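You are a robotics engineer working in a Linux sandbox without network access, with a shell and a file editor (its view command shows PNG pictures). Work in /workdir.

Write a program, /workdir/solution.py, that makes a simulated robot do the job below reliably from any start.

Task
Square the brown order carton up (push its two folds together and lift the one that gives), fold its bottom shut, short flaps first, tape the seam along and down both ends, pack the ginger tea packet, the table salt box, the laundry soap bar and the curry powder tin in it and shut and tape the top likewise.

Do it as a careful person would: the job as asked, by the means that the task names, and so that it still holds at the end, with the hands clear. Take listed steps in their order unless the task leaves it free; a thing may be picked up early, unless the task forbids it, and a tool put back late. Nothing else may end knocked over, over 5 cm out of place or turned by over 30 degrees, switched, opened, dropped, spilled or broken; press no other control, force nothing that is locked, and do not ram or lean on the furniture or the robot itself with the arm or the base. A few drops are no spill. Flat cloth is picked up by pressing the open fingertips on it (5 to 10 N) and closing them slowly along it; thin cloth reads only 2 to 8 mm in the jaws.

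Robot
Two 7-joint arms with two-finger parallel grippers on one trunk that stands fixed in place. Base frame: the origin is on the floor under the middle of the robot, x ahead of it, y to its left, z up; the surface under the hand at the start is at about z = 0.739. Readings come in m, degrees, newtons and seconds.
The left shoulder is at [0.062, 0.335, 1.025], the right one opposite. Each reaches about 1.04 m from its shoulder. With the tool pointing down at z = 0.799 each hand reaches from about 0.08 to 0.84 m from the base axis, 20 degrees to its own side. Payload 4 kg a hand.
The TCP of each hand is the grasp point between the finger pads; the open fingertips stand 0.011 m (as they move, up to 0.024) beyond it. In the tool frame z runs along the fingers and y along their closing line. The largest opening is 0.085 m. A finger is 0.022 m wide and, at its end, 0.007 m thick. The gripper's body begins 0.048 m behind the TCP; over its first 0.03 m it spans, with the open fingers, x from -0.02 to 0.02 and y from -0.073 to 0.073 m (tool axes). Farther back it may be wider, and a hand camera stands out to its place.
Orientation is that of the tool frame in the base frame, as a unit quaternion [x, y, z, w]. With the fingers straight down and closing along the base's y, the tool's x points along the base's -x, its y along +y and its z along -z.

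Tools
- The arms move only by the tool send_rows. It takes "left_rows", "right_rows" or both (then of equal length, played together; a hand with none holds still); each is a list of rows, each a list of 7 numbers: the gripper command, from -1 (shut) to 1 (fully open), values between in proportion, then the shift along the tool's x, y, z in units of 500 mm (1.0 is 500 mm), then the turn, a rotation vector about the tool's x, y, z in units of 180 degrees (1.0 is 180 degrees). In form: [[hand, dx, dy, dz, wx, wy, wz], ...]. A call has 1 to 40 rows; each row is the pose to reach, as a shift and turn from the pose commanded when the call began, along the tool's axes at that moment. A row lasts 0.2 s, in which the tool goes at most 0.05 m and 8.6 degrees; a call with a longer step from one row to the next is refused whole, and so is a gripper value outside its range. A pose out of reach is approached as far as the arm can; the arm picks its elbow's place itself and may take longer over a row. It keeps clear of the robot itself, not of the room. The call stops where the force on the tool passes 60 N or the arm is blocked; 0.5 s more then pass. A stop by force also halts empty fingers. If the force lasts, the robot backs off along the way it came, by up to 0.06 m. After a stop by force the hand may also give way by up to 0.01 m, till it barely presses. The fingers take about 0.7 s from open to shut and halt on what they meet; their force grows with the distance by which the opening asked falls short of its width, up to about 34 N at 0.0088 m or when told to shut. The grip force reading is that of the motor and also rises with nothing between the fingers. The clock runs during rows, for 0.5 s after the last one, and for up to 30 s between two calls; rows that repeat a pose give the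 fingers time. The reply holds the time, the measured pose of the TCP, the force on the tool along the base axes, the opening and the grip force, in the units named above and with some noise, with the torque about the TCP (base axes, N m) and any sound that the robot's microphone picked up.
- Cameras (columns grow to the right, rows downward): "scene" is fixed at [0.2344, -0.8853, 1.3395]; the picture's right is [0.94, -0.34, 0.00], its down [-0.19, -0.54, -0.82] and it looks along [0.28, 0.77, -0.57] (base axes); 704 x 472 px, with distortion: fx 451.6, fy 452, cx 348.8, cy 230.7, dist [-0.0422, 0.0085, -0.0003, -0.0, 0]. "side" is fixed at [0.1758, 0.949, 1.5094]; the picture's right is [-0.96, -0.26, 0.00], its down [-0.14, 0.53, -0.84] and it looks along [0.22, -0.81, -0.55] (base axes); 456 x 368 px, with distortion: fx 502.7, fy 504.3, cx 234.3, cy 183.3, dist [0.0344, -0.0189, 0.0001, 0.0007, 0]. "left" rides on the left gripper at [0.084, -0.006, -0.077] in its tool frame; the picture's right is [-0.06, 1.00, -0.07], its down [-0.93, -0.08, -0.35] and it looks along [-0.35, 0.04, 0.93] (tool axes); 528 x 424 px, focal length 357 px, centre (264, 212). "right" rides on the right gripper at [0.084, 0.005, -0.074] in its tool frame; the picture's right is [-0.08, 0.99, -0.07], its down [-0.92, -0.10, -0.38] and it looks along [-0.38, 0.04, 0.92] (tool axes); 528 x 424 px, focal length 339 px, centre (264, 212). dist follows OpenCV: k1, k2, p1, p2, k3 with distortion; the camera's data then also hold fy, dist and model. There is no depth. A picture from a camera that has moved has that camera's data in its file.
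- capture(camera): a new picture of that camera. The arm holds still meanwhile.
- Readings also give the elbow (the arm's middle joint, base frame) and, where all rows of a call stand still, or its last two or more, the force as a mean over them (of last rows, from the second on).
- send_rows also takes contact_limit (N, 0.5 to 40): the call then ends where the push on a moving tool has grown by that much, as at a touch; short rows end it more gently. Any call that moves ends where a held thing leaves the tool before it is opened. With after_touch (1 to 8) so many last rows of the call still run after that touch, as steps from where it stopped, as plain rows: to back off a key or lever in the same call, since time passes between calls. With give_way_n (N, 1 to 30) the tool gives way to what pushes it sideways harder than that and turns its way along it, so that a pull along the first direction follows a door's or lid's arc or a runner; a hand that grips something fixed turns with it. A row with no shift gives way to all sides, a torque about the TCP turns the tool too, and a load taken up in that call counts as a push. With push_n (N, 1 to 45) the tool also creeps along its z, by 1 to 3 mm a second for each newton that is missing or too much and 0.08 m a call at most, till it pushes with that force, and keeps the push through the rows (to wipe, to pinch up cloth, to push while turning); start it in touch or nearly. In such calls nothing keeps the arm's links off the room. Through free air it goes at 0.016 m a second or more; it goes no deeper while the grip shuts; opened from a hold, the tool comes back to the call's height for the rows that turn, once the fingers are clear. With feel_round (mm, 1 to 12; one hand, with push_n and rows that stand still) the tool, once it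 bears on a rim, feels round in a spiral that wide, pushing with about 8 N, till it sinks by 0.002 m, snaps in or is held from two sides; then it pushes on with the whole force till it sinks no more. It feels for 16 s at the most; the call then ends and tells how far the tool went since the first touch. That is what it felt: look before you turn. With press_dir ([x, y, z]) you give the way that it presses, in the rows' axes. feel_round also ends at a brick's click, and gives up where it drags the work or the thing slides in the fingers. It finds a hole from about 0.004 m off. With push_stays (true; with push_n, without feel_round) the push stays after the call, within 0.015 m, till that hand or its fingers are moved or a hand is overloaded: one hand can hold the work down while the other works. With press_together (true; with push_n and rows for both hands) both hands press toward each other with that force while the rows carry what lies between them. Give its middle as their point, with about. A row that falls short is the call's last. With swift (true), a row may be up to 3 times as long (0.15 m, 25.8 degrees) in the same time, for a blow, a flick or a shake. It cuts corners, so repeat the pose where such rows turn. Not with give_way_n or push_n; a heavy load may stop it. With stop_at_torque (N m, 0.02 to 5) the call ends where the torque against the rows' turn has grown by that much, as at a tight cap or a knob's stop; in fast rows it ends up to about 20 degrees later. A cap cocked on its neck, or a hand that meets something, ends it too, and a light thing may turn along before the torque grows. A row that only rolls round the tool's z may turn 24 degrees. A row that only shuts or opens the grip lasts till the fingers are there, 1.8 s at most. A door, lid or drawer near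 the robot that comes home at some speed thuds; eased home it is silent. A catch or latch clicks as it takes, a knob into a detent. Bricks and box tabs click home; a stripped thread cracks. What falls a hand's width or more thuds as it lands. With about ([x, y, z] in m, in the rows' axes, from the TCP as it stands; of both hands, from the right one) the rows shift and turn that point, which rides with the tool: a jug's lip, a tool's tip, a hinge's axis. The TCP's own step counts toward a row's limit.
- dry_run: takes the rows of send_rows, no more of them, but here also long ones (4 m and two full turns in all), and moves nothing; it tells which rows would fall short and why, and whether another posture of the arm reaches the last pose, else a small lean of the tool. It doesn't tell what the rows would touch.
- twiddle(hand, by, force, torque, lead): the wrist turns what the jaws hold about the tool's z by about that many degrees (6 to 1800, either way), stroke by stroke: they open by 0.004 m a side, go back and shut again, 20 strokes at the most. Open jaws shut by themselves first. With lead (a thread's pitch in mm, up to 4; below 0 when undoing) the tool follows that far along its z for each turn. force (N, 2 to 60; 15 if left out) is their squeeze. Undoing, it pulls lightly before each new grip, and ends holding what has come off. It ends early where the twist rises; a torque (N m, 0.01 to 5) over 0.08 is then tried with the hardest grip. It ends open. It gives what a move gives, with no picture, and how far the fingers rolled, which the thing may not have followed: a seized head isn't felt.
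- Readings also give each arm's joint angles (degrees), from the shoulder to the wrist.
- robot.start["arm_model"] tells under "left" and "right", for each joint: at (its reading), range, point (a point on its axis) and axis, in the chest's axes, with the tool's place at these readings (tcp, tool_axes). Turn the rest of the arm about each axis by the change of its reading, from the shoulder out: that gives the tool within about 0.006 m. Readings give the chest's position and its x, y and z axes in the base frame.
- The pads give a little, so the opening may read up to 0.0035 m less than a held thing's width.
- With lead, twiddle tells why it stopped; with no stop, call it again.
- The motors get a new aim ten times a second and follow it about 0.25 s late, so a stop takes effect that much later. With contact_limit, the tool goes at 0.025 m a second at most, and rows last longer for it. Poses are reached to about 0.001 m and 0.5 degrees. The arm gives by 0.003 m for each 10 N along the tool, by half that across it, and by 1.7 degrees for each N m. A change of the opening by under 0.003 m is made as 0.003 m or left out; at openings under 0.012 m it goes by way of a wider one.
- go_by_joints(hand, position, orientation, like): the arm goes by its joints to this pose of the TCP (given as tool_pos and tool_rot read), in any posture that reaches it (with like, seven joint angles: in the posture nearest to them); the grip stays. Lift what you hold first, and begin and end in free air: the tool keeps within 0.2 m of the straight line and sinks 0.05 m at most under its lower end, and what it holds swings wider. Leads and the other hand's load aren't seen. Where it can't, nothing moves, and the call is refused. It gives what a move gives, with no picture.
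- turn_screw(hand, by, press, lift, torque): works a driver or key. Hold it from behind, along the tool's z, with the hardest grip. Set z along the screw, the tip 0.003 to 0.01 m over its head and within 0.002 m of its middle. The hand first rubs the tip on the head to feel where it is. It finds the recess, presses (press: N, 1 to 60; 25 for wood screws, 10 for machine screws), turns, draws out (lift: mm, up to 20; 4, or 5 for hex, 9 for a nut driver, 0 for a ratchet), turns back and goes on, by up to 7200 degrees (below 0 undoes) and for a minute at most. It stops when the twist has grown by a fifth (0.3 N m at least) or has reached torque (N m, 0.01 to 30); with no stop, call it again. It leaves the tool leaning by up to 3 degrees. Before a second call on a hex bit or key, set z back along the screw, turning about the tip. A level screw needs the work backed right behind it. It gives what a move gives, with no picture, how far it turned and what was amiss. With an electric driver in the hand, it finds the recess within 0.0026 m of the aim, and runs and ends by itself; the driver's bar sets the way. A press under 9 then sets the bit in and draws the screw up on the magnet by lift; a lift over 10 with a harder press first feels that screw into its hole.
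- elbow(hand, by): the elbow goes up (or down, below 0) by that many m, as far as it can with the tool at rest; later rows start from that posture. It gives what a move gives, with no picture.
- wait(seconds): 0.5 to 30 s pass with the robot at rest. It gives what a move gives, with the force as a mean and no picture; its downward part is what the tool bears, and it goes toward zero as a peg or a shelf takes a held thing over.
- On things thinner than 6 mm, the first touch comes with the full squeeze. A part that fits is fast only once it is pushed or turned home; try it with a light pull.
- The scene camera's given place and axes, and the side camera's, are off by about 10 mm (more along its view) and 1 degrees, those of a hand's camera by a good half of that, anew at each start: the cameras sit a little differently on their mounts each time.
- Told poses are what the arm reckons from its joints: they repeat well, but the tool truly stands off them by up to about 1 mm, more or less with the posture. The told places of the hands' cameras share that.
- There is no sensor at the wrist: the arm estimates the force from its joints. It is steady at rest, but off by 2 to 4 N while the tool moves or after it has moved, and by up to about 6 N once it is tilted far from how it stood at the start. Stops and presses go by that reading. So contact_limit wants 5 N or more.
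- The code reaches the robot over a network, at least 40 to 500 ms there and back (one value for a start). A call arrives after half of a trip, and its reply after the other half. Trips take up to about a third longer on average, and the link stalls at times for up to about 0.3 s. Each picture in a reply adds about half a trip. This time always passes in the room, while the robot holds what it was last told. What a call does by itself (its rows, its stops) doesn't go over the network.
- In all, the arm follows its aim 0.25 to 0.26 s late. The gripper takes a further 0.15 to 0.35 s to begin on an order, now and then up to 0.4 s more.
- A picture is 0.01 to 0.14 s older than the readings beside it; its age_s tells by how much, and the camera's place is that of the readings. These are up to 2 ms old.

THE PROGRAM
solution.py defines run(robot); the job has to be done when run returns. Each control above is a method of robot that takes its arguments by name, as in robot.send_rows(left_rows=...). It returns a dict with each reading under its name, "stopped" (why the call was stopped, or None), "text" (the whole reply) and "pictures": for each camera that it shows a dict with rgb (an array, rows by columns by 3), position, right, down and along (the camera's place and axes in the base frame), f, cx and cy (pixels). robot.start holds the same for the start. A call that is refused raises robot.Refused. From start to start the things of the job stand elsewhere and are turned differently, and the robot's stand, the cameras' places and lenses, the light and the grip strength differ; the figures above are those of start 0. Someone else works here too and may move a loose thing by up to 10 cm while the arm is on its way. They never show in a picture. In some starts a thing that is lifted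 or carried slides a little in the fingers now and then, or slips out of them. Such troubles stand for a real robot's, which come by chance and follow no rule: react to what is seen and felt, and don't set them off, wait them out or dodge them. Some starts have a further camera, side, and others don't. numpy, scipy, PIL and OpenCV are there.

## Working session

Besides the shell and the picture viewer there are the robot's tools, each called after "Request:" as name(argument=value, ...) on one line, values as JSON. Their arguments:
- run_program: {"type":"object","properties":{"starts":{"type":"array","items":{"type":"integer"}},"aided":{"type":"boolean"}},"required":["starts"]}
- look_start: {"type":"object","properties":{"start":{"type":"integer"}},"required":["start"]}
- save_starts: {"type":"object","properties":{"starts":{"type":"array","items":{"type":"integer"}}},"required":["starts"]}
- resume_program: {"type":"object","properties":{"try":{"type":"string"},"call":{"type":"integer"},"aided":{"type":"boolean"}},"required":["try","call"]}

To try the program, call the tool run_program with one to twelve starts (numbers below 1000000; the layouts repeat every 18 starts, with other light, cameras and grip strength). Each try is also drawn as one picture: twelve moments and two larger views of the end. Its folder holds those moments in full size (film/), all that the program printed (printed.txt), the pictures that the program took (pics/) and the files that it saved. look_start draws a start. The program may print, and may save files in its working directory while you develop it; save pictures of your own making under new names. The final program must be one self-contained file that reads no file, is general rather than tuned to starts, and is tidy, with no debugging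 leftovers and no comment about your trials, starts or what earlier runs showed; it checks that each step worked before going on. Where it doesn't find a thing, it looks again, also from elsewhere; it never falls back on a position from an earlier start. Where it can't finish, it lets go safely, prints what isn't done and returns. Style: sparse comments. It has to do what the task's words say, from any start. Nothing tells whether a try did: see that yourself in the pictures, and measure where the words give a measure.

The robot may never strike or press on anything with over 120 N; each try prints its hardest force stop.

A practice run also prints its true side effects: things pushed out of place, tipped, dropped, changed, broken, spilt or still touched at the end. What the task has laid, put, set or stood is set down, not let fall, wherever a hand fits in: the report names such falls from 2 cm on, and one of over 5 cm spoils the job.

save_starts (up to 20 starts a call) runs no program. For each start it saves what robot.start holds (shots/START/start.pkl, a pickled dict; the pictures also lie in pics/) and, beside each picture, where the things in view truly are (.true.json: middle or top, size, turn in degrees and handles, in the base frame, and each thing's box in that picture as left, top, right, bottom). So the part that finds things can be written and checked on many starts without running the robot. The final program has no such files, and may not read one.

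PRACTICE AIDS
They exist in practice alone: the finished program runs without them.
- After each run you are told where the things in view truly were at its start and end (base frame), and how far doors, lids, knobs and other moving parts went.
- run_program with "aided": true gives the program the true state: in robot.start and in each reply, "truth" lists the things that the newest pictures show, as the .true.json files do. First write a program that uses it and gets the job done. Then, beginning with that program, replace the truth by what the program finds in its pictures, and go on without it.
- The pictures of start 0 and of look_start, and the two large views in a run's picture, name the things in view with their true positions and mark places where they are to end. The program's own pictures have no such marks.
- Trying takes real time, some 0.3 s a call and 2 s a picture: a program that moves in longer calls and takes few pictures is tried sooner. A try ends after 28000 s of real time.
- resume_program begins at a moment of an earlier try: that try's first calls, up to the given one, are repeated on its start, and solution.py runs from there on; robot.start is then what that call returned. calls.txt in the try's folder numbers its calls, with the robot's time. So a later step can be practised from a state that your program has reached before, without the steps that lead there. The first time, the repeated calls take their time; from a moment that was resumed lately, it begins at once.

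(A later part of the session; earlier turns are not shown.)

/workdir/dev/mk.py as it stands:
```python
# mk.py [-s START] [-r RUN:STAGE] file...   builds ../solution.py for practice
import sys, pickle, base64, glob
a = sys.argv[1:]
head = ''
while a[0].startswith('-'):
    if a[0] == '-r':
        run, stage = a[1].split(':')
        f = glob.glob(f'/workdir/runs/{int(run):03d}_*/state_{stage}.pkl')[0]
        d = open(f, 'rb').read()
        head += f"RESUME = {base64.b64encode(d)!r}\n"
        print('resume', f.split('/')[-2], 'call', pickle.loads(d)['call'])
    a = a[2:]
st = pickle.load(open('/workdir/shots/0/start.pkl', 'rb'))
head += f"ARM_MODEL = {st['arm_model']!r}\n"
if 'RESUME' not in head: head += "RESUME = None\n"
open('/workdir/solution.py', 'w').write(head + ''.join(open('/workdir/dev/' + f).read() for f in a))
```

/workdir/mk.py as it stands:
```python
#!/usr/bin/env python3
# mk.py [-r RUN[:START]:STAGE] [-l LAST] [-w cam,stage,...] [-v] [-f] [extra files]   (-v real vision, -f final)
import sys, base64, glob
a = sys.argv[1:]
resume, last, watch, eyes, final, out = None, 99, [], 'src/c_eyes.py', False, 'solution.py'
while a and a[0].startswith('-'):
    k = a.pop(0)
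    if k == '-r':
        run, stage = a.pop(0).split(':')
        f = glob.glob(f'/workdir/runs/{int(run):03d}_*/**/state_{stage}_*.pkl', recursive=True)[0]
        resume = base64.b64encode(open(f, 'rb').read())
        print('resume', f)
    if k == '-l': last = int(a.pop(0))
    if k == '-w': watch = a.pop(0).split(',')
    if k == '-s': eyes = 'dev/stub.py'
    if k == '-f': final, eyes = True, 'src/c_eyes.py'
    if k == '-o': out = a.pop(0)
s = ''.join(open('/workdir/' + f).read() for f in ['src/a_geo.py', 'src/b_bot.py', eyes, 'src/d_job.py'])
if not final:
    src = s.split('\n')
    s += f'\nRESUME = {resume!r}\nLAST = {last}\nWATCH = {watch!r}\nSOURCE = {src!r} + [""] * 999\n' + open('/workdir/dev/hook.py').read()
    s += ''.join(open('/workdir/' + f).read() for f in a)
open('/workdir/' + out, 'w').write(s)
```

```bash
cd /workdir && cat src/d_job.py; cat dev/hook.py
```

```text
class Job:
    def __init__(self, robot):
        self.bot = Bot(robot)
        self.eyes = Eyes(self.bot)
        self.things = self.bot.things
        self.station = self.seam = None
        self.stacks = {1: [], -1: []}

    def steps(self):
        return [('find the things', self.survey),
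                ('make room for the carton', self.make_room),
                ('square the carton up', self.square),
                ('turn it bottom up', self.upend),
                ('line it up for the tape', self.line_up),
                ('fold the bottom shut', self.shut),
                ('tape the bottom', self.tape),
                ('turn it upright', self.turn_over),
                ('spread the top flaps', self.spread),
                ('pack the goods', self.pack),
                ('fold the top shut', self.shut),
                ('tape the top', self.tape)]

    def survey(self):
        bot, eyes = self.bot, self.eyes
        for h in HANDS:
            eyes.park(h)
        eyes.survey([eyes.shoot(h) for h in HANDS])
        self.feel_table()
        share, shots = eyes.calibrate()
        eyes.survey([eyes.shoot(h) for h in HANDS])

    def feel_table(self):
        bot = self.bot
        spots, lack = self.spots(0.05, 0.12, 0.08)
        lack += sum(np.maximum(0, 0.06 - self.things[name].distance(spots)) for name in (CARTON, *GOODS))
        spot = spots[(np.linalg.norm(spots - self.things[CARTON].centre, axis=1)
                      + np.abs(spots[:, 0] - 0.48) + 50 * lack).argmin()]

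        def motion(h, facing):
            R = frame(-Z, swung(X, Y, facing))
            return [[{h: touching(R, np.r_[spot[:2], bot.table + height], Z)} for height in (0.1, 0.016, -0.022)]]

        (above, near, below), = bot.best(motion, HANDS, range(-90, 91, 45), jaw=SHUT, skip=())
        h, = above
        bot.travel([above, near], SHUT)
        bot.move(near, hold=2)
        if not bot.attempt(below, pace=0.002, contact_limit=7):
            raise Trouble('the table is not where it was seen')
        rise = bot.pose(h)[0][2] - tip_length(0) - bot.table
        bot.table += rise
        for thing in self.things.values():
            thing.centre = thing.centre + Z * rise
        bot.move(above)
        bot.settle(h, above[h])
        self.eyes.park(h)

    def spots(self, edge, leaflet, gun):
        """Places on the table, and how much each lacks of that room to its edges, the leaflet and the tape gun."""
        grid = np.array([(x, y, self.bot.table + 0.02)
                         for x in np.arange(0.3, 0.75, 0.01) for y in np.arange(-0.4, 0.5, 0.01)])
        return grid, (np.maximum(0, edge - self.eyes.to_edge(grid))
                      + np.maximum(0, leaflet - self.things[LEAFLET].distance(grid))
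                      + np.maximum(0, gun - self.things[GUN].distance(grid)))

    def make_room(self):
        bot = self.bot
        spots, lack = self.spots(0.145, 0.21, 0.18)
        crowd = sum(self.things[name].distance(spots) < ELBOW_ROOM for name in GOODS)
        off = np.linalg.norm(spots[:, :2] - HANDY, axis=1) / 0.1
        self.station = spots[(off ** 3 + crowd + (lack / 0.005) ** 2).argmin()]
        tops = [np.r_[self.station[:2], bot.table + height] for height in (0.105, 0.18)]
        gun = self.things[GUN]

        def strain(choice):
            seam, slope = choice
            grasp = gun_grasp(slope)[0]
            return (sum(bot.rate(sum(self.taping(top, seam, grasp, 25), []), SHUT, (CARTON, *GOODS)) for top in tops)
                    + bot.rate({'right': carried(grasp, 0, gun.centre, gun.R)}, SHUT, (GUN, CARTON)))

        seams = [swung(X, Y, deg) for deg in range(170, 226, 5)]
        self.seam, self.slope = min(itertools.product(seams, (100, 90, 80, 70)), key=strain)
        self.cost = strain((self.seam, self.slope))

    def square(self):
        bot, flat = self.bot, self.eyes.find(CARTON)
        left, _, back = flat.R.T
        middle = np.r_[flat.centre[:2], bot.table]
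        wall = 2 * HALF_WIDTH

        def motion(tilt, camera, twist):
            up = swung(Z, -back, tilt)

            def at(corner, apart=0.0, clear=0.014, away=0.0):
                foot = middle + left * np.interp(corner, [20, 90], [HALF_WIDTH, 0])
                lean = np.interp(corner, [25, 80], [2, 33 if twist else 27])
                R = frame(-swung(up, left, lean), swung(left, back, twist))
                prop = touching(R, foot + left * (HALF_LENGTH + apart + away) + Z * (0.0015 + away), left, Z)
                reach = np.interp(corner, [2, 25, 90], [wall - 0.001, wall - 0.003, wall - 0.014])
                edge = (foot - left * (HALF_LENGTH + apart) + Z * 0.002
                        + swung(-left, Z, corner) * reach + swung(-left, Z, corner - 90) * 0.003)
                rise = bot.table + 0.005 + wall * cos_sin(corner)[1] + clear - edge[2]
                R = frame(-swung(up, -left, math.degrees(math.asin(rise / OPEN))), back * camera)
                outer = -np.sign(R[:, 1] @ left)
                return {'left': prop, 'right': touching(R, edge - Z * 0.002, -left, Z, gap=OPEN, finger=outer)}

            ready = at(2, 0.008)
            return ([raised(ready, 0.08)], [ready], [at(2, -0.005)],
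                    [at(c, np.interp(c, [15, 50], [-0.005, 0.002])) for c in range(5, 86, 5)]
                    + [at(88, 0.002, -0.003)],
                    [at(88, 0.002, -0.003, 0.15)],
                    [at(c, 0.002, -0.003, 0.15) for c in range(92, 133, 4)],
                    [at(c, 0.002, -0.002, 0.15) for c in range(126, 77, -8)] + [at(72, 0.01, 0.02, 0.15)])

        jaw = {'left': 0, 'right': OPEN}
        phases = above, ready, push, lift, leave, crease, ease = bot.best(motion, (-12, 0, 12, 24), (1, -1), (0, 90), jaw=jaw)
        bot.travel(sum(phases, []), jaw)
        bot.move(ready, pace=0.015)
        bot.move(push, pace=0.003, hold=2)
        bot.move(lift, pace=0.01)
        bot.move(leave)
        bot.move(crease, pace=0.012, hold=14)
        bot.move(ease)
        bot.move(raised(ease[-1], 0.05))
        self.things[CARTON] = flat.but(centre=middle + Z * (HALF_WIDTH + SKIN) - left * 0.016, corner=78)

    def tumble(self, axis, facing, rolls):
        """Clamps the carton between both hands and gives it a quarter turn about one of its level axes."""
        bot, carton = self.bot, self.eyes.find(CARTON)
        side = carton.R[:, axis] * np.sign(carton.R[1, axis])
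        ahead = np.cross(side, Z)
        half = (HALF_LENGTH, HALF_WIDTH)[axis] + SKIN
        yaw = turn(Z, wrap(facing - heading(side)))
        after = carton.but(R=yaw @ turn(side, 90) @ carton.R, corner=90)
        corners = after.panels().reshape(-1, 3)

        def place(roll, lift):
            R = yaw @ turn(side, roll)
            return np.r_[self.station[:2], bot.table + lift - (corners @ (R @ carton.R)[2]).min()], R

        def motion(h, roll, slope):
            n, up = side * bot.arm[h].side, swung(Z, ahead, roll)

            def clamp(apart, to=carton.centre, R=np.eye(3)):
                pose = touching(frame(-swung(n, up, slope), -up), carton.centre + n * (half + apart), n, gap=OPEN)
                return {h: carried(pose, carton.centre, to, R)}

            return ([raised(clamp(0.04), 0.06), clamp(0.03)], [clamp(-CLAMP)],
                    [raised(clamp(-CLAMP), 0.025)] + [clamp(-CLAMP, *place(r, 0.025)) for r in range(0, 91, 10)],
                    [clamp(apart, *place(90, 0.001)) for apart in (-CLAMP, 0.02)], [clamp(0.045, *place(90, 0.06))])

        phases = near, close, carry, release, leave = bot.each(motion, rolls, (15, 25, 40, 55), jaw=WIDE)
        bot.travel(sum(phases, []), WIDE)
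        bot.move(near)
        bot.move(close, pace=0.005, hold=2)
        bot.move(carry, pace=0.015, deg=5)
        bot.move(release, pace=0.005)
        bot.move(leave)
        self.things[CARTON] = after.but(centre=place(90, 0)[0])

    def upend(self):
        self.tumble(0, 90, range(-70, 1, 10))

    def turn_over(self):
        self.tumble(1, 90, range(-60, 1, 10))
        self.tumble(1, heading(self.seam) - 90, range(-70, -9, 10))

    def line_up(self):
        """Pinches both short flaps and turns the carton, held square, till its seam runs the way the tape will."""
        bot, carton = self.bot, self.eyes.find(CARTON)
        end = carton.R[:, 0] * np.sign(carton.R[1, 0])
        wall = carton.R @ swung(-X, Y, carton.corner)
        skew = wrap(heading(carton.R[:, 1]) - heading(wall))
        goal = np.r_[self.station[:2], carton.centre[2]]
        jaw = dict.fromkeys(HANDS, 0.035)

        yaw = wrap(heading(self.seam) - heading(end))

        def motion(h, camera, lean):
            def at(s):
                R = turn(Z, s * (yaw + skew)) @ frame(-swung(Z, wall, lean), wall * camera)
                out = turn(Z, s * yaw) @ end * bot.arm[h].side
                tip = carton.centre + s * (goal - carton.centre) + out * HALF_LENGTH + Z * (SHORT_HINGE + FLAP - 0.028)
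                return {h: (tip - R[:, 2] * tip_length(0), R)}

            return ([raised(at(0), 0.06), at(0)], [raised(at(s), 0.006) for s in np.linspace(0, 1, 13)] + [at(1)],
                    [raised(at(1), 0.06)])

        phases = near, carry, leave = bot.each(motion, (1, -1), range(-30, 31, 15), jaw=jaw)
        bot.travel(sum(phases, []), jaw)
        bot.move(near, pace=0.015)
        bot.grip(left=0, right=0)
        bot.move(carry, pace=0.015, deg=5)
        bot.grip(**jaw)
        bot.move(leave)
        turned = carry[-1]['left'][1] @ near[-1]['left'][1].T @ turn(Z, -skew)
        self.things[CARTON] = carton.but(centre=goal, R=turned @ carton.R, corner=90)

    def stance(self, carton):
        """The way that the tape runs along the standing carton, and the way to the robot's left across it."""
        seam = carton.R[:, 0] * np.sign(carton.R[:, 0] @ self.seam)
        return seam, np.cross(seam, Z)

    def shut(self):
        bot, carton = self.bot, self.eyes.find(CARTON)
        seam, left = self.stance(carton)
        side = {'left': left, 'right': -left}

        def short(R, out, fold, reach, aside, **fingers):
            hinge = carton.centre + out * HALF_LENGTH + Z * SHORT_HINGE + aside
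            return on_flap(R, hinge, out, fold, reach, **fingers)

        def long(R, h, fold):
            hinge = carton.centre + side[h] * HALF_WIDTH + Z * LONG_HINGE
            return on_flap(R, hinge, side[h], fold, 0.055)

        def short_motion(camera, lean, veer):
            spanning = frame(-swung(Z, -left, lean), -left * camera)
            outer = -np.sign(spanning[:, 1] @ seam)
            leaning = frame(-swung(Z, swung(seam, left, veer), 35), seam)

            def at(near, far):
                return {'left': short(leaning, seam, near, np.interp(near, [0, 55], [0.055, 0.03]), 0),
                        'right': short(spanning, -seam, far, 0.058, -left * 0.012, gap=OPEN, finger=outer)}

            folding = [at(min(96, max(fold, 1.5 * fold)), fold) for fold in [*range(-16, 90, 8), 94]]
            gone = {**folding[-1], 'left': shifted(folding[-1]['left'], Z * 0.12 + seam * 0.09)}
            return [raised(at(-25, -25), 0.07), at(-25, -25)], folding, [gone]

        def long_motion(h, lean, camera):
            R = frame(-swung(Z, side[h], lean), side[h] * camera)
            start = shifted(long(R, h, 0), side[h] * 0.085 - Z * 0.012)
            phases = ([shifted(start, Z * 0.06), start], [long(R, h, fold) for fold in range(0, 61, 10)],
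                      [long(R, h, fold) for fold in (70, 80, 90)] + [shifted(long(R, h, 90), -Z * 0.004)])
            return [[{**bot.aim, h: pose} for pose in phase] for phase in phases]

        jaw = {'left': 0, 'right': OPEN}
        phases = near, folding, gone = bot.best(short_motion, (1, -1), (0, 8), (0, 25), jaw=jaw)
        bot.travel(sum(phases, []), jaw)
        bot.move(near)
        bot.move(folding, pace=0.012, hold=10)
        bot.move(gone)

        near, most, rest = (only('left', phase) for phase in bot.best(long_motion, ['left'], (35, 45), (1, -1)))
        bot.travel(near + most)
        bot.move(near)
        bot.move(most, pace=0.012)
        bot.move({'right': shifted(bot.aim['right'], Z * 0.11)}, pace=0.015)
        bot.move(rest, pace=0.01, hold=2)

        near, most, rest = (only('right', phase)
                            for phase in bot.best(long_motion, ['right'], (25, 35), (1, -1), jaw=SHUT))
        bot.travel(near + most, SHUT)
        bot.move(near)
        bot.move(most + rest, pace=0.012, hold=10)

        top = carton.centre + Z * (LONG_HINGE + SKIN)
        hold = self.taping(top, seam, gun_grasp(90)[0], 25)[0][0]['left']
        bot.move([{'left': shifted(bot.aim['left'], Z * 0.005)}, {'left': shifted(hold, Z * (HOLD_DOWN + 0.001))},
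                  {'left': hold}], pace=0.006, deg=4, hold=2)
        bot.move({'right': shifted(bot.aim['right'], Z * 0.08 - left * 0.05)}, pace=0.015)
        end = int(carton.R[2, 2] > 0)
        self.things[CARTON] = carton.but(folds=[(90, 90) if k == end else f for k, f in enumerate(carton.folds)])

    def taping(self, top, seam, grasp, lean):
        """The left hand holds the flaps down; the right one rolls the gun up one end, along, and down the other."""
        left = np.cross(seam, Z)
        R = frame(-swung(Z, left, lean), left)
        edge = left * -0.011 * cos_sin(lean)[0] - Z * HOLD_DOWN
        on_seam = touching(R, top + seam * 0.05 + left * 0.004 + edge, Z)
        beside = touching(R, top + seam * 0.02 + left * 0.064 + edge, Z)
        end = HALF_LENGTH + SKIN
        wall, lid = ROLLER_RADIUS - WALL_PRESS, ROLLER_RADIUS - TOP_PRESS

        def at(hold, s, z, tilt):
            nose = -swung(Z, seam, tilt)
            G = frame(-left, nose)
            return {'left': hold, 'right': carried(grasp, ROLLER, top + seam * s + Z * z, G)}

        def corner(hold, sign, tilt, degs):
            return [at(hold, sign * (end + wall * cos_sin(d)[0]), lid * cos_sin(d)[1], tilt) for d in degs]

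        pause = -0.07, lid, 8
        return ([at(on_seam, -end - 0.04, 0.04, 5), at(on_seam, -end - 0.035, -TAB, 5)],
                [at(on_seam, -end - wall, -TAB, 5)],
                corner(on_seam, -1, 5, (0, 30, 60, 90)) + [at(on_seam, *pause)],
                [at(pose, *pause) for pose in (shifted(on_seam, Z * 0.02), shifted(beside, Z * 0.02), beside)],
                corner(beside, 1, 50, (90, 60, 30, 0)) + [at(beside, end + wall, -TAB, 50)],
                [at(beside, end + wall + 0.005, -TAB, 25)],
                [at(beside, end + 0.04, -TAB, 30), at(beside, end + 0.05, 0.04, 30)])

    def tape(self):
        bot, carton = self.bot, self.things[CARTON]
        seam, left = self.stance(carton)
        gun = self.eyes.find(GUN, ['right'])
        grasp, spheres = gun_grasp(self.slope)
        take = {'right': carried(grasp, 0, gun.centre, gun.R)}
        phases = self.taping(carton.centre + Z * (LONG_HINGE + SKIN), seam, grasp, 25)
        bot.travel([raised(take, 0.08), take], {'right': 0.05})
        bot.move(take, pace=0.015)
        bot.grip(right=0)
        bot.move(raised(take, 0.08), pace=0.015, hold=2)
        bot.load['right'] = spheres
        near, stick, start, swap, along, cut, leave = phases
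        bot.travel(only('right', sum(phases, [])), skip=(GUN,))
        bot.move(near, pace=0.02, hold=2)
        bot.move(stick, pace=0.005, hold=3)
        bot.move(start, pace=0.008, deg=3, hold=2)
        bot.move(swap, pace=0.015, hold=2)
        bot.move(along, pace=0.008, deg=3, hold=2)
        bot.move(cut, pace=0.008, deg=3, hold=2)
        bot.move(leave, pace=0.015)
        bot.move({'left': shifted(bot.aim['left'], Z * 0.08 + left * 0.05)}, pace=0.015)
        bot.travel([raised(take, 0.06), take], skip=(GUN,))
        bot.move(take, pace=0.008, hold=2)
        bot.grip(right=0.05)
        bot.load['right'] = []
        bot.move(raised(take, 0.1))

    def spread(self):
        """Bends the long top flaps outward, so that a hand with its camera fits in."""
        bot, carton = self.bot, self.eyes.find(CARTON)
        seam, left = self.stance(carton)

        def motion(lean):
            def at(fold):
                return {h: on_flap(frame(-swung(Z, out, lean), out), carton.centre + out * HALF_WIDTH + Z * LONG_HINGE,
                                   -out, fold, 0.06) for h, out in zip(HANDS, (left, -left))}

            return ([raised(at(-12), 0.06), at(-12)], [at(fold) for fold in range(0, 81, 10)],
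                    [at(fold) for fold in range(70, 19, -10)] + [raised(at(20), 0.06)])

        phases = near, bend, leave = bot.best(motion, (20, 30), jaw=SHUT)
        bot.travel(sum(phases, []), SHUT)
        bot.move(near)
        bot.move(bend, pace=0.012, hold=12)
        bot.move(leave)
        self.things[CARTON] = carton.but(folds=(carton.folds[0], (0, -45)))

    def transfer(self, name, foot, headings, lift, skip=()):
        bot, good = self.bot, self.eyes.find(name, ['left'])
        width = 2 * good.half[1]
        goal = foot + Z * good.half[2]
        jaw = dict.fromkeys(HANDS, width + 0.016)

        def motion(h, twist, lean, facing):
            camera = turn(Z, twist) @ good.R[:, 0]
            R = frame(-swung(Z, -camera, lean), camera)
            take = {h: (good.centre + Z * (good.half[2] - 0.021) - R[:, 2] * tip_length(width), R)}
            put = {h: carried(take[h], good.centre, goal, turn(Z, facing - heading(camera)))}
            return [raised(take, 0.07), take], [raised(put, lift), put]

        twists = range(0, 360, 30 if name == TIN else 180)
        taking, putting = bot.best(motion, HANDS, twists, (0, 5, 10), headings, jaw=jaw, skip=(name, *skip))
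        h, = taking[0]
        self.eyes.park(other(h))
        bot.travel(taking, jaw)
        bot.move(taking, pace=0.012)
        bot.grip(**{h: width - 0.003})
        bot.move(taking[0], pace=0.015, hold=2)
        bot.load[h] = [(x, 0, 0.02, 0.032) for x in (-0.03, 0, 0.03)]
        bot.travel(putting, skip=(name,))
        bot.move(raised(putting[1], 0.01), pace=0.015)
        bot.move(putting[1], pace=0.004, hold=2)
        bot.grip(**{h: width + 0.007})
        bot.load[h] = []
        bot.move(putting[0], pace=0.015)
        self.things[name] = Box(goal, putting[1][h][1] @ taking[1][h][1].T @ good.R, 2 * good.half)

    def pack(self):
        for k, name in enumerate(GOODS):
            carton = self.things[CARTON] if k else self.eyes.find(CARTON)
            seam, left = self.stance(carton)
            end = (1, -1, -1, 1)[k]
            height = 0.008 + sum(self.stacks[end])
            foot = np.r_[(carton.centre + seam * end * 0.039)[:2], self.bot.table + height]
            self.transfer(name, foot, (heading(left), heading(-left)), 0.21 - height, (CARTON,))
            self.stacks[end].append(2 * self.things.pop(name).half[2])


def run(robot):
    job = Job(robot)
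    for name, step in job.steps():
        step()


import pickle, base64, sys, traceback, time
np.set_printoptions(precision=3, suppress=True, linewidth=200)


def truth(rep):
    t = rep.get('truth')
    if t is None:
        return {}
    if isinstance(t, dict):
        t = t.get('things', t)
    if isinstance(t, dict):
        out = {}
        for v in t.values():
            for a in (v['things'] if isinstance(v, dict) else v):
                out[a['name']] = a
        return out
    return {a['name']: a for a in t}


def carton_truth(T):
    k = 'brown order carton '
    if any(k + n + ' wall' not in T for n in ('right', 'back', 'left')):
        print('   no carton truth', [n[len(k):] for n in T if n.startswith(k)])
        return None
    FR, BR, BL = (np.array(T[k + n + ' wall']['pivot']) for n in ('right', 'back', 'left'))
    R = frame(-unit(T[k + 'back wall']['axis']), BL - BR)
    c = (np.array(T[k + 'right wall']['centre']) + T[k + 'left wall']['centre']) / 2
    return Carton(c, R, T[k + 'right wall']['now'])


def brief(T):
    s = ''
    for n, t in T.items():
        if n.startswith('brown') and 'now' in t:
            short = ''.join(w[0] for w in n.split()[3:])
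            s += f"{short}:{t['now']:.0f} " * (abs(t['now']) > 2.5 and short not in ('bw', 'lw'))
    if CARTON in T: s += f"{T[CARTON]['centre']} y{T[CARTON]['yaw']} t{T[CARTON]['tilt']}"
    return s


class Spy:
    def __init__(self, robot, calls=0):
        self.robot, self.calls, self.start, self.Refused = robot, calls, robot.start, robot.Refused

    def __getattr__(self, name):
        def call(**k):
            r = getattr(self.robot, name)(**k)
            self.calls += 1
            st = traceback.extract_stack()[:-1]
            f = [f for f in st if f.name in Job.__dict__][-1:] or st[-1:]
            where = f"{f[0].name}:{SOURCE[f[0].lineno - 1].strip()[:34]}"
            if any(f.name == 'travel' for f in st): where = f[0].name + ':travel'
            if name == 'capture':
                T = self.T = truth(r)
                pickle.dump((k['camera'], T, r.get('pictures', {}).get(k['camera'])), open(f'shot_{self.calls:03d}.pkl', 'wb')) if k['camera'] in HANDS else 0
                if k['camera'] not in HANDS: print(self.calls, 'shot', brief(T))
            else:
                s = ''
                for h in HANDS:
                    if h + '_rows' in k or k.get('hand') == h:
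                        F = r.get(h + '_mean force') or r[h + '_wrist_force']
                        s += f" |{h[0]} F{np.round(F).astype(int)} gap{r[h + '_finger_gap'] * 1000:.0f} g{r[h + '_grip_force']:.0f}"
                        if 'travel' in where or r['stopped']: s += f" q{np.round(r[h + '_joint angles']).astype(int)}"
                print(self.calls, f"{r['t']:.0f}s", where, name * (name != 'send_rows'), s, r['stopped'] or '', r.get('heard') or '')
                if WATCH and f[0].name in WATCH and name == 'send_rows' and 'travel' not in where and 'find' not in where:
                    self.capture(camera=WATCH[0])
            return r
        return call


class Keep(pickle.Pickler):
    def persistent_id(self, o):
        if isinstance(o, Spy): return 'robot'
        if isinstance(o, type) and globals().get(o.__name__) is o: return o.__name__


def run(robot):
    import io
    spy = Spy(robot)
    first = 0
    if RESUME:
        u = pickle.Unpickler(io.BytesIO(base64.b64decode(RESUME)))
        u.persistent_load = lambda k: spy if k == 'robot' else globals()[k]
        spy.calls, first, job = u.load()
    else:
        job = Job(spy)
    for i, (name, step) in list(enumerate(job.steps()))[first:LAST + 1] + [(LAST + 1, ('end', lambda: 0))]:
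        with open(f'state_{i}_{spy.calls}.pkl', 'wb') as f:
            Keep(f).dump((spy.calls, i, job))
        print('=====', i, name, 'call', spy.calls, 'cpu', round(time.process_time()))
        try:
            step()
        except Exception:
            print(traceback.format_exc()[-900:])
            break
    spy.capture(camera='scene')


_best = Bot.best
def best(self, motion, *options, jaw=None, skip=(CARTON,)):
    r = sorted((round(self.rate(sum(motion(*c), []), jaw, skip)), i, c) for i, c in enumerate(itertools.product(*options)))
    print('   best', motion.__qualname__.split('.')[1], motion.__name__, [(a, tuple(round(float(x)) if not isinstance(x, str) else x for x in c)) for a, _, c in r[:3]])
    return motion(*r[0][2])
Bot.best = best

_attempt = Bot.attempt
def attempt(self, steps, **k):
    if k.get('pace') == 0.048:
        fr = sys._getframe(1).f_locals
        c = min(w[0] for w in fr['ways'])
        if c > 900: print('   !! way cost', fr['h'], round(c))
    return _attempt(self, steps, **k)
Bot.attempt = attempt

_room = Job.make_room
def make_room(self):
    _room(self)
    print('   station', self.station, round(heading(self.seam)) % 360, self.slope, round(self.cost), 'flat', self.things[CARTON].centre, 'goods', [round(float(self.things[n].distance(self.station)), 2) for n in GOODS])
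Job.make_room = make_room


def versus(name, thing, T):
    if name not in T: return f'{name[:10]} at {thing.centre} y{heading(thing.R[:, 0]):.0f}'
    t = T[name]
    c = thing.centre
    if name == CARTON: c = c - thing.R @ swung(-X, Y, thing.corner) * HALF_WIDTH
    s = f"{name[:10]} err {((c - t['centre']) * 1000).round(1)} dy{wrap(heading(thing.R[:, 0]) - t['yaw'], 90):.1f}"
    if name == CARTON: s += f' corner {thing.corner:.1f} folds {np.round(thing.folds).ravel()} | {brief(T)}'
    return s

if 'Shot' in globals():
    _find, _survey, _fit, _seek = Eyes.find, Eyes.survey, Eyes.fit, Eyes.seek
    LOG = []
    def find(self, name, *a, **k):
        LOG.clear()
        old = self.things[name]
        try:
            return _find(self, name, *a, **k)
        finally:
            t = self.things[name]
            print('   find', versus(name, t, self.bot.robot.T), 'moved', ((t.centre - old.centre) * 1000).round()[:2], round(angle(t.R, old.R)), LOG)
    def survey(self, shots):
        LOG.clear()
        _survey(self, shots)
        print('   table', round(self.bot.table, 4), self.bot.robot.T.get(TIN, {}).get('foot_top_z'), LOG, *[versus(n, t, self.bot.robot.T) + ';' for n, t in self.things.items() if n != 'trunk'])
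    def fit(self, name, thing, shots, **k):
        r = _fit(self, name, thing, shots, **k)
        LOG.append(f'f{r[0]:.2f}')
        if k: print('   calibrated', round(r[0], 2), *[(f[:3] * 1000).round(1).tolist() + np.degrees(f[3:]).round(2).tolist() for f in self.fix.values()], versus(name, r[1], self.bot.robot.T)[:50])
        return r
    def seek(self, *a, **k):
        r = _seek(self, *a, **k)
        LOG.append(f's{r[0]:.2f}')
        return r
    Eyes.find, Eyes.survey, Eyes.fit, Eyes.seek = find, survey, fit, seek
```

```bash
cd /workdir && ./mk.py -l 4 -w scene,square,tumble,line_up && python3 -c "import solution" && cat dev/vis.py dev/mont.py && ls runs | tail -5 && cat /tmp/v2.py
```

```text
import sys, pickle, glob, os, time, subprocess
sys.path.insert(0,'/workdir/dev')
subprocess.run(['/workdir/mk.py','-o','dev/_vis.py'])
exec(compile(open('/workdir/dev/_vis.py').read(),'/workdir/dev/_vis.py','exec'))
from lay import things
from rect import load
class R0:
    def __init__(s,n): s.start=pickle.load(open(f'/workdir/shots/{n}/start.pkl','rb')); s.T={}
def draw(shot, items):
    im=np.ascontiguousarray(shot.rgb.astype(np.uint8)[...,::-1])
    for n,t in items:
        for p in parts(n,t): cv2.polylines(im,[cv2.convexHull((shot.pixels(p)*16).astype(np.int32))],True,(0,255,0),1,cv2.LINE_AA,4)
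    return im
def sheet(ims,cols,w=528):
    ims=[cv2.resize(i,(w,int(w*i.shape[0]/i.shape[1])),interpolation=cv2.INTER_AREA) for i in ims]; ims+=[ims[0]*0]*(-len(ims)%cols)
    cv2.imwrite('/workdir/v/a.png',np.vstack([np.hstack(ims[i:i+cols]) for i in range(0,len(ims),cols)]))
def labels(shot):
    im=np.zeros(shot.rgb.shape,np.uint8)
    for n,c in (('table',(90,60,0)),(CARTON,(60,110,160)),(TEA,(0,120,255)),(SOAP,(0,255,255)),(SALT,(255,255,255)),(GUN,(0,0,255)),(TIN,(0,255,0))):
        if n in shot.masks: im[shot.masks[n]]=c
    return im
import sys
from PIL import Image, ImageDraw
# mont.py out cols width files...
out, cols, W = sys.argv[1], int(sys.argv[2]), int(sys.argv[3])
fs = sys.argv[4:]
ims = []
for f in fs:
    crop = None
    if '@' in f:
        f, c = f.split('@'); crop = tuple(map(int, c.split(',')))
    im = Image.open(f).convert('RGB')
    if crop: im = im.crop(crop)
    im = im.resize((W, int(im.height * W / im.width)), Image.LANCZOS)
    ImageDraw.Draw(im).text((3, 3), '/'.join(f.split('/')[-3:]).replace('/pics', '').replace('.png', ''), fill=(255, 255, 0))
    ims.append(im)
H = max(i.height for i in ims)
m = Image.new('RGB', (W * cols, H * ((len(ims) + cols - 1) // cols)))
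for i, im in enumerate(ims): m.paste(im, ((i % cols) * W, (i // cols) * H))
m.save(out)
021_start17
022_start17
023_start17
025_start0
026_start0
exec(open('/workdir/dev/vis.py').read())
import collections
pos=collections.defaultdict(list); neg=collections.defaultdict(list)
for d in sorted(glob.glob('/workdir/shots/*')):
    s=int(os.path.basename(d)); T=things(s); bot=Bot(R0(s)); e=Eyes(bot); bot.table=T[TIN]['foot_top_z'][0]
    for h in HANDS:
        shot=Shot(bot.robot.start['pictures'][h],e.fix[h])
        for n in (CARTON,GUN,LEAFLET):
            sc,t=e.seek(n,[shot])
            if sc>0.15: shot.erase(n,t)
        for n in GOODS:
            uv=shot.pixels(np.array(T[n]['centre'])); sc,t=e.seek(n,[shot]); err=np.linalg.norm(t.centre-T[n]['centre'])
            inview=40<uv[0]<488 and 40<uv[1]<300
            if inview:
                f=e.fit(n,t,[shot])[0] if n!=TIN else 1
                pos[n].append((round(float(sc),2),round(float(f),2),s,h[0],round(err*1000)))
            if err>0.05: neg[n].append((round(float(sc),2),s,h[0],bool(inview)))
for n in GOODS:
    print(n,len(pos[n]),'low',sorted(pos[n])[:4],'fit',sorted(pos[n],key=lambda a:a[1])[:3],'err',sorted(pos[n],key=lambda a:-a[4])[:2],'false',sorted(neg[n])[-4:])
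```

Request:
run_program(starts=[17], aided=true)

```text
start 17: the program ran to its end; ended at 152 s after 73 calls; force stops 0; side effects: none; picture: runs/027_start17/film.png
truly, at the start (base frame, m): brown order carton middle [0.515, 0.007, 0.746], turned -71.0 degrees; ginger tea packet middle [0.343, 0.229, 0.762], turned 49.0 degrees; brown order carton inside top [0.473, -0.008, 0.822], turned -71.0 degrees; table salt box middle [0.285, 0.405, 0.764], turned -116.0 degrees; laundry soap bar middle [0.591, 0.37, 0.761], turned 117.0 degrees; curry powder tin middle [0.476, 0.312, 0.765], turned -131.0 degrees; brown order carton back bottom flap middle [0.48, -0.164, 0.755], turned to 0.0 degrees (shut 90.0, open 0.0); brown order carton front bottom flap middle [0.431, -0.023, 0.746], turned to 0.0 degrees (shut 90.0, open 0.0); brown order carton left bottom flap middle [0.425, 0.007, 0.752], turned to 0.0 degrees (shut 90.0, open 0.0); brown order carton back wall middle [0.564, -0.135, 0.755], turned to 178.0 degrees (shut 90.0, open 0.0); brown order carton right bottom flap middle [0.494, -0.191, 0.748], turned to -0.0 degrees (shut 90.0, open 0.0); brown order carton left wall middle [0.505, 0.035, 0.752], turned to 2.0 degrees (shut 90.0, open 0.0); brown order carton right wall middle [0.574, -0.164, 0.748], turned to 2.0 degrees (shut 90.0, open 0.0); brown order carton back top flap middle [0.648, -0.106, 0.755], turned to 0.0 degrees (shut 90.0, open 0.0); brown order carton left top flap middle [0.585, 0.063, 0.752], turned to 0.0 degrees (shut 90.0, open 0.0); brown order carton front top flap middle [0.599, 0.036, 0.746], turned to 0.0 degrees (shut 90.0, open 0.0)
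truly, at the end (base frame, m): brown order carton middle [0.503, 0.032, 0.746], turned -69.0 degrees; ginger tea packet middle [0.343, 0.229, 0.762], turned 49.0 degrees; brown order carton inside top [0.461, 0.016, 0.822], turned -69.0 degrees; table salt box middle [0.285, 0.405, 0.764], turned -116.0 degrees; laundry soap bar middle [0.591, 0.37, 0.761], turned 117.0 degrees; curry powder tin middle [0.476, 0.312, 0.765], turned -131.0 degrees; brown order carton back bottom flap middle [0.462, -0.11, 0.841], turned to 0.1 degrees (shut 90.0, open 0.0); brown order carton back wall middle [0.545, -0.079, 0.841], turned to 142.3 degrees (shut 90.0, open 0.0); brown order carton left wall middle [0.486, 0.076, 0.795], turned to 37.7 degrees (shut 90.0, open 0.0); brown order carton left bottom flap middle [0.407, 0.046, 0.795], turned to 0.0 degrees (shut 90.0, open 0.0); brown order carton back top flap middle [0.628, -0.048, 0.841], turned to 0.0 degrees (shut 90.0, open 0.0); brown order carton right bottom flap middle [0.482, -0.153, 0.792], turned to -0.0 degrees (shut 90.0, open 0.0); brown order carton left top flap middle [0.566, 0.106, 0.795], turned to -0.0 degrees (shut 90.0, open 0.0); brown order carton right wall middle [0.561, -0.123, 0.792], turned to 37.7 degrees (shut 90.0, open 0.0); brown order carton front bottom flap middle [0.42, 0.001, 0.746], turned to 0.0 degrees (shut 90.0, open 0.0); brown order carton front top flap middle [0.586, 0.063, 0.746], turned to 0.8 degrees (shut 90.0, open 0.0)
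truly, parts that move: brown order carton back bottom flap turns from 90 (shut) to 0 (open) degrees: 0 at the start, 0 to 0.1 on the way, 0.1 at the end; brown order carton front bottom flap turns from 90 (shut) to 0 (open) degrees: 0 at the start, 0 to 0 on the way, 0 at the end; brown order carton left bottom flap turns from 90 (shut) to 0 (open) degrees: 0 at the start, 0 to 0 on the way, 0 at the end; brown order carton back wall turns from 90 (shut) to 0 (open) degrees: 178 at the start, 87.3 to 178 on the way, 142.3 at the end; brown order carton right bottom flap turns from 90 (shut) to 0 (open) degrees: -0 at the start, -0 to -0 on the way, -0 at the end; brown order carton left wall turns from 90 (shut) to 0 (open) degrees: 2 at the start, 2 to 92.7 on the way, 37.7 at the end; brown order carton right wall turns from 90 (shut) to 0 (open) degrees: 2 at the start, 2 to 92.7 on the way, 37.7 at the end; brown order carton back top flap turns from 90 (shut) to 0 (open) degrees: 0 at the start, 0 to 0 on the way, 0 at the end
e=0.015)   |l F[1 0 1] gap0 g21 |r F[-1 -1  0] gap85 g0  
44 shot [0.515, 0.007, 0.746] y-71.0 t0
45 105s square:bot.move(push, pace=0.003, hold=2)   |l F[-1  4  1] gap0 g31 |r F[ 2 -4 -2] gap85 g1  
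46 shot [0.515, 0.008, 0.746] y-71.0 t0
47 111s square:bot.move(lift, pace=0.01)   |l F[0 1 2] gap0 g21 |r F[1 1 8] gap86 g2  
48 shot rw:89 [0.54, -0.062, 0.746] y-70.0 t0
49 114s square:bot.move(leave)   |l F[ 1  1 -2] gap0 g22 |r F[ 1 -1  5] gap86 g0  
50 shot rw:90 [0.54, -0.062, 0.746] y-70.0 t0
51 120s square:bot.move(crease, pace=0.012, hold=   |l F[1 2 0] gap0 g21 |r F[ 0 -1 -1] gap85 g0  
52 shot rw:38 [0.503, 0.032, 0.746] y-69.0 t0
53 122s square:bot.move(ease)   |l F[1 0 0] gap0 g21 |r F[ 0 -1 -2] gap85 g0  
54 shot rw:38 [0.503, 0.032, 0.746] y-69.0 t0
55 124s square:bot.move(raised(ease[-1], 0.05))   |l F[0 1 1] gap0 g21 |r F[-2  0 -2] gap85 g0  
56 shot rw:38 [0.503, 0.032, 0.746] y-69.0 t0
===== 3 turn it bottom up call 56 cpu 10
57 131s tumble:travel   |l F[1 0 0] gap0 g22 q[-150  -26 -138   81  -58   94  142]  
58 135s tumble:travel   |r F[-4  2 -2] gap85 g0 q[ 39 -11  35 112 -24  47  12]  
61 137s tumble:travel   |l F[1 0 1] gap0 g21 q[-150  -25 -138   81  -58   94  142]  
62 140s tumble:travel   |r F[-2  0 -2] gap85 g0 q[ 32 -10  29 112 -27  48  15]  
65 142s tumble:travel   |l F[1 0 1] gap0 g22 q[-150  -25 -138   81  -58   94  142]  
66 145s tumble:travel   |r F[-3  0 -2] gap85 g0 q[ 25  -9  24 112 -29  48  17]  
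69 148s tumble:travel   |l F[1 2 0] gap0 g21 q[-149  -23 -140   83  -56   93  143]  
70 151s tumble:travel   |r F[-3  0 -2] gap85 g0 q[ 17 -12  18 114 -30  50  19]  
   find brown orde err [  16.2 -110.3    0.9] dy-1.3 corner 87.0 folds [0. 0. 0. 0.] | rw:38 [0.503, 0.032, 0.746] y-69.0 t0 moved [-25.  -5.] 1 ['s0.76', 'f0.28', 's0.74', 'f0.30', 's0.74', 'f0.26', 's0.74', 'f0.25']
Traceback (most recent call last):
  File "solution.py", line 1193, in run
    step()
    ~~~~^^
  File "solution.py", line 872, in upend
    self.tumble(0, 90, range(-70, 1, 10))
    ~~~~~~~~~~~^^^^^^^^^^^^^^^^^^^^^^^^^^
  File "solution.py", line 839, in tumble
    bot, carton = self.bot, self.eyes.find(CARTON)
                            ~~~~~~~~~~~~~~^^^^^^^^
  File "solution.py", line 1239, in find
    return _find(self, name, *a, **k)
  File "solution.py", line 683, in find
    raise Trouble(f'the {name} does not look as it should')
<run_path>.Trouble: the brown order carton does not look as it should

73 shot rw:38 [0.503, 0.032, 0.746] y-69.0 t0
```

```bash
cd /workdir && head -60 runs/027_start17/printed.txt | cut -c1-420; ls runs/027_start17/pics | head -50
```

```text
===== 0 find the things call 0 cpu 0
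1 7s survey:travel   |l F[1 0 1] gap85 g0 q[  3 -22  -6 107 -13  55  17]  
2 14s survey:travel   |r F[ 0 -1 -1] gap85 g0 q[-25 -22  -7 103  -3  62  -3]  
   table 0.74 [0.744, 0.786] ['s0.95', 's0.82', 's0.20', 's0.95', 's0.49', 's0.90', 's0.50'] brown orde err [  0.1 -11.1  -2.2] dy-1.0 corner 2.0 folds [0 0 0 0] | [0.515, 0.007, 0.746] y-71.0 t0; red tape g at [ 0.644 -0.382  0.769] y-12; carton lea at [0.801 0.056 0.872] y12; ginger tea err [-4.3  1.3 -4. ] dy-1.0; table salt err [-11.7   9.5  -4. ] dy0.0; laundry so err [ 2.9 -0.5 -4. ] dy1.0; curry powd err [ 352
   best feel_table motion [(605, ('left', -90)), (605, ('left', -45)), (605, ('left', 0))]
   !! way cost left 100124
5 22s feel_table:travel   |l F[0 1 1] gap0 g21 q[ 22  31   2 101  -2  48  71]  
6 23s feel_table:bot.move(near, hold=2)   |l F[0 1 0] gap0 g22  
7 26s feel_table:if not bot.attempt(below, pace=0.0   |l F[0 0 3] gap0 g22 q[ 21  41   1 106  -2  33  71] stopped in row 9 (left hand): the force on the tool changed by as much as was asked; the commanded pose now lies on the row's line, as far along as the tool got 
8 28s feel_table:bot.move(above)   |l F[0 1 0] gap0 g22  
9 28s feel_table:bot.settle(h, above[h])   |l F[0 0 1] gap0 g21  
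10 32s feel_table:travel   |l F[2 1 0] gap0 g22 q[  3 -22  -7 107 -12  55  17]  
   !! way cost left 100148
11 35s survey:travel   |l F[ 2  1 -1] gap0 g22 q[ 40  28 -21  70  33  70 -62]  
13 40s survey:travel   |l F[ 1  1 -2] gap0 g21 q[  9  52 -56  38  17  93  68]  
15 45s survey:travel   |l F[ 2  2 -2] gap0 g21 q[-68 -35 -31 106 -53  82  59]  
   !! way cost right 100125
16 49s survey:travel   |r F[0 0 1] gap85 g0 q[  2  27 -15  68 -15  82  79]  
18 54s survey:travel   |r F[-1  0  0] gap85 g0 q[ 50  18  11  80  15  70 -61]  
20 57s survey:travel   |r F[-1 -1  0] gap85 g0 q[ 31 -26  20 104  27  68 -35]  
   calibrated 0.63 [-2.4, -6.0, -1.0, -0.53, -0.12, -0.34] [1.8, -0.3, -3.9, -0.01, -0.39, 0.31] brown orde err [0.3 0.7 2.6] dy-0.3 corner 2.0 fol
23 61s survey:travel   |l F[0 0 2] gap0 g21 q[-92 -29 -71  83 -47  86  43]  
25 63s survey:travel   |l F[ 2  0 -1] gap0 g22 q[-66 -35 -30 107 -52  80  58]  
   !! way cost right 100061
26 65s survey:travel   |r F[ 0 -1 -1] gap85 g0 q[ 42  -6  37  88   8  76 -14]  
28 68s survey:travel   |r F[-3  1 -2] gap85 g0 q[34 10 31 82 -6 56 -2]  
30 72s survey:travel   |r F[0 0 1] gap85 g0 q[ 32 -26  20 104  28  69 -36]  
31 75s survey:travel   |l F[1 1 0] gap0 g22 q[-144  -35 -106   56  -49   87   30]  
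33 78s survey:travel   |l F[2 1 0] gap0 g22 q[-84 -33 -73  80 -34  81   3]  
35 81s survey:travel   |l F[ 2  1 -1] gap0 g21 q[-84 -33 -73  80 -34  81   3]  
   table 0.7448 [0.744, 0.786] ['s0.92', 's0.83', 's0.07', 's0.14', 's0.10', 's0.13', 's0.36', 's0.10', 's0.86', 's0.40', 's0.65', 's0.88', 's0.62'] brown orde err [1.5 5.2 2.6] dy-0.3 corner 2.0 folds [0 0 0 0] | [0.515, 0.007, 0.746] y-71.0 t0; red tape g at [ 0.644 -0.381  0.774] y-14; carton lea at [0.811 0.075 0.877] y6; ginger tea err [-0.2  6.5  0.8] dy1.0; table salt err [-4.8 10.7  0.8] dy0.0; laundry so err
===== 1 make room for the carton call 36 cpu 8
   station [ 0.49  -0.1    0.765] 195 100 57 flat [ 0.541 -0.06   0.751] goods [0.32, 0.51, 0.44, 0.28]
===== 2 square the carton up call 36 cpu 9
37 87s square:travel   |l F[1 2 1] gap0 g22 q[-154  -34 -130   95  -72   93  128]  
   !! way cost right 100100
38 89s square:travel   |r F[-2 -1 -1] gap85 g0 q[ 75 -13  66 123 -21  31  14]  
   find brown orde err [0.5 3.6 2.6] dy0.1 corner 2.0 folds [0 0 0 0] | [0.515, 0.007, 0.746] y-71.0 t0 moved [-1. -1.] 0 ['s0.92', 'f0.48']
   best square motion [(3, (-12, 1, 0)), (3, (-12, 1, 90)), (29, (0, 1, 0))]
41 94s square:travel   |r F[ 0 -1 -2] gap85 g0 q[ 28  59  49  64 -47  92  38]  
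42 101s square:travel   |l F[-2  0  1] gap0 g21 q[-124  -66  -96   90  -65   96  -78]  
43 102s square:bot.move(ready, pace=0.015)   |l F[1 0 1] gap0 g21 |r F[-1 -1  0] gap85 g0  
44 shot [0.515, 0.007, 0.746] y-71.0 t0
45 105s square:bot.move(push, pace=0.003, hold=2)   |l F[-1  4  1] gap0 g31 |r F[ 2 -4 -2] gap85 g1  
46 shot [0.515, 0.008, 0.746] y-71.0 t0
47 111s square:bot.move(lift, pace=0.01)   |l F[0 1 2] gap0 g21 |r F[1 1 8] gap86 g2  
48 shot rw:89 [0.54, -0.062, 0.746] y-70.0 t0
49 114s square:bot.move(leave)   |l F[ 1  1 -2] gap0 g22 |r F[ 1 -1  5] gap86 g0  
50 shot rw:90 [0.54, -0.062, 0.746] y-70.0 t0
51 120s square:bot.move(crease, pace=0.012, hold=   |l F[1 2 0] gap0 g21 |r F[ 0 -1 -1] gap85 g0  
52 shot rw:38 [0.503, 0.032, 0.746] y-69.0 t0
53 122s square:bot.move(ease)   |l F[1 0 0] gap0 g21 |r F[ 0 -1 -2] gap85 g0  
54 shot rw:38 [0.503, 0.032, 0.746] y-69.0 t0
55 124s square:bot.move(raised(ease[-1], 0.05))   |l F[0 1 1] gap0 g21 |r F[-2  0 -2] gap85 g0  
56 shot rw:38 [0.503, 0.032, 0.746] y-69.0 t0
===== 3 turn it bottom up call 56 cpu 10
57 131s tumble:travel   |l F[1 0 0] gap0 g22 q[-150  -26 -138   81  -58   94  142]  
58 135s tumble:travel   |r F[-4  2 -2] gap85 g0 q[ 39 -11  35 112 -24  47  12]  
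61 137s tumble:travel   |l F[1 0 1] gap0 g21 q[-150  -25 -138   81  -58   94  142]  
62 140s tumble:travel   |r F[-2  0 -2] gap85 g0 q[ 32 -10  29 112 -27  48  15]  
000_left.json
000_left.png
000_right.json
000_right.png
000_scene.json
000_scene.png
000_side.json
000_side.png
005_left.json
005_left.png
006_right.json
006_right.png
017_left.json
017_left.png
019_left.json
019_left.png
023_right.json
023_right.png
026_right.json
026_right.png
028_left.json
028_left.png
029_right.json
029_right.png
032_left.json
032_left.png
035_right.json
035_right.png
038_right.json
038_right.png
042_left.json
042_left.png
044_left.json
044_left.png
047_left.json
047_left.png
051_left.json
051_left.png
052_right.json
052_right.png
058_scene.json
058_scene.png
060_scene.json
060_scene.png
063_scene.json
063_scene.png
065_scene.json
065_scene.png
067_scene.json
067_scene.png
```

```bash
cd /workdir && mkdir -p keep && cp -r runs/027_start17 keep/ && P=runs/027_start17/pics; python3 dev/mont.py v/a.png 3 520 $P/058_scene.png@150,0,600,300 $P/060_scene.png@150,0,600,300 $P/063_scene.png@150,0,600,300 $P/065_scene.png@150,0,600,300 $P/067_scene.png@150,0,600,300 $P/005_left.png $P/006_right.png $P/028_left.png $P/029_right.png; ls runs/027_start17 runs/027_start17/film
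```

```text
runs/027_start17:
calls.txt
film
film.png
pics
printed.txt
shot_003.pkl
shot_004.pkl
shot_012.pkl
shot_014.pkl
shot_017.pkl
shot_019.pkl
shot_021.pkl
shot_022.pkl
shot_024.pkl
shot_027.pkl
shot_029.pkl
shot_032.pkl
shot_034.pkl
shot_036.pkl
shot_039.pkl
shot_040.pkl
shot_059.pkl
shot_060.pkl
shot_063.pkl
shot_064.pkl
shot_067.pkl
shot_068.pkl
shot_071.pkl
shot_072.pkl
solution.py
state_0_0.pkl
state_1_36.pkl
state_2_36.pkl
state_3_56.pkl

runs/027_start17/film:
00_0s.png
01_14s.png
02_35s.png
03_54s.png
04_75s.png
05_87s.png
06_103s.png
07_111s.png
08_120s.png
09_124s.png
10_147s.png
11_152s.png
```

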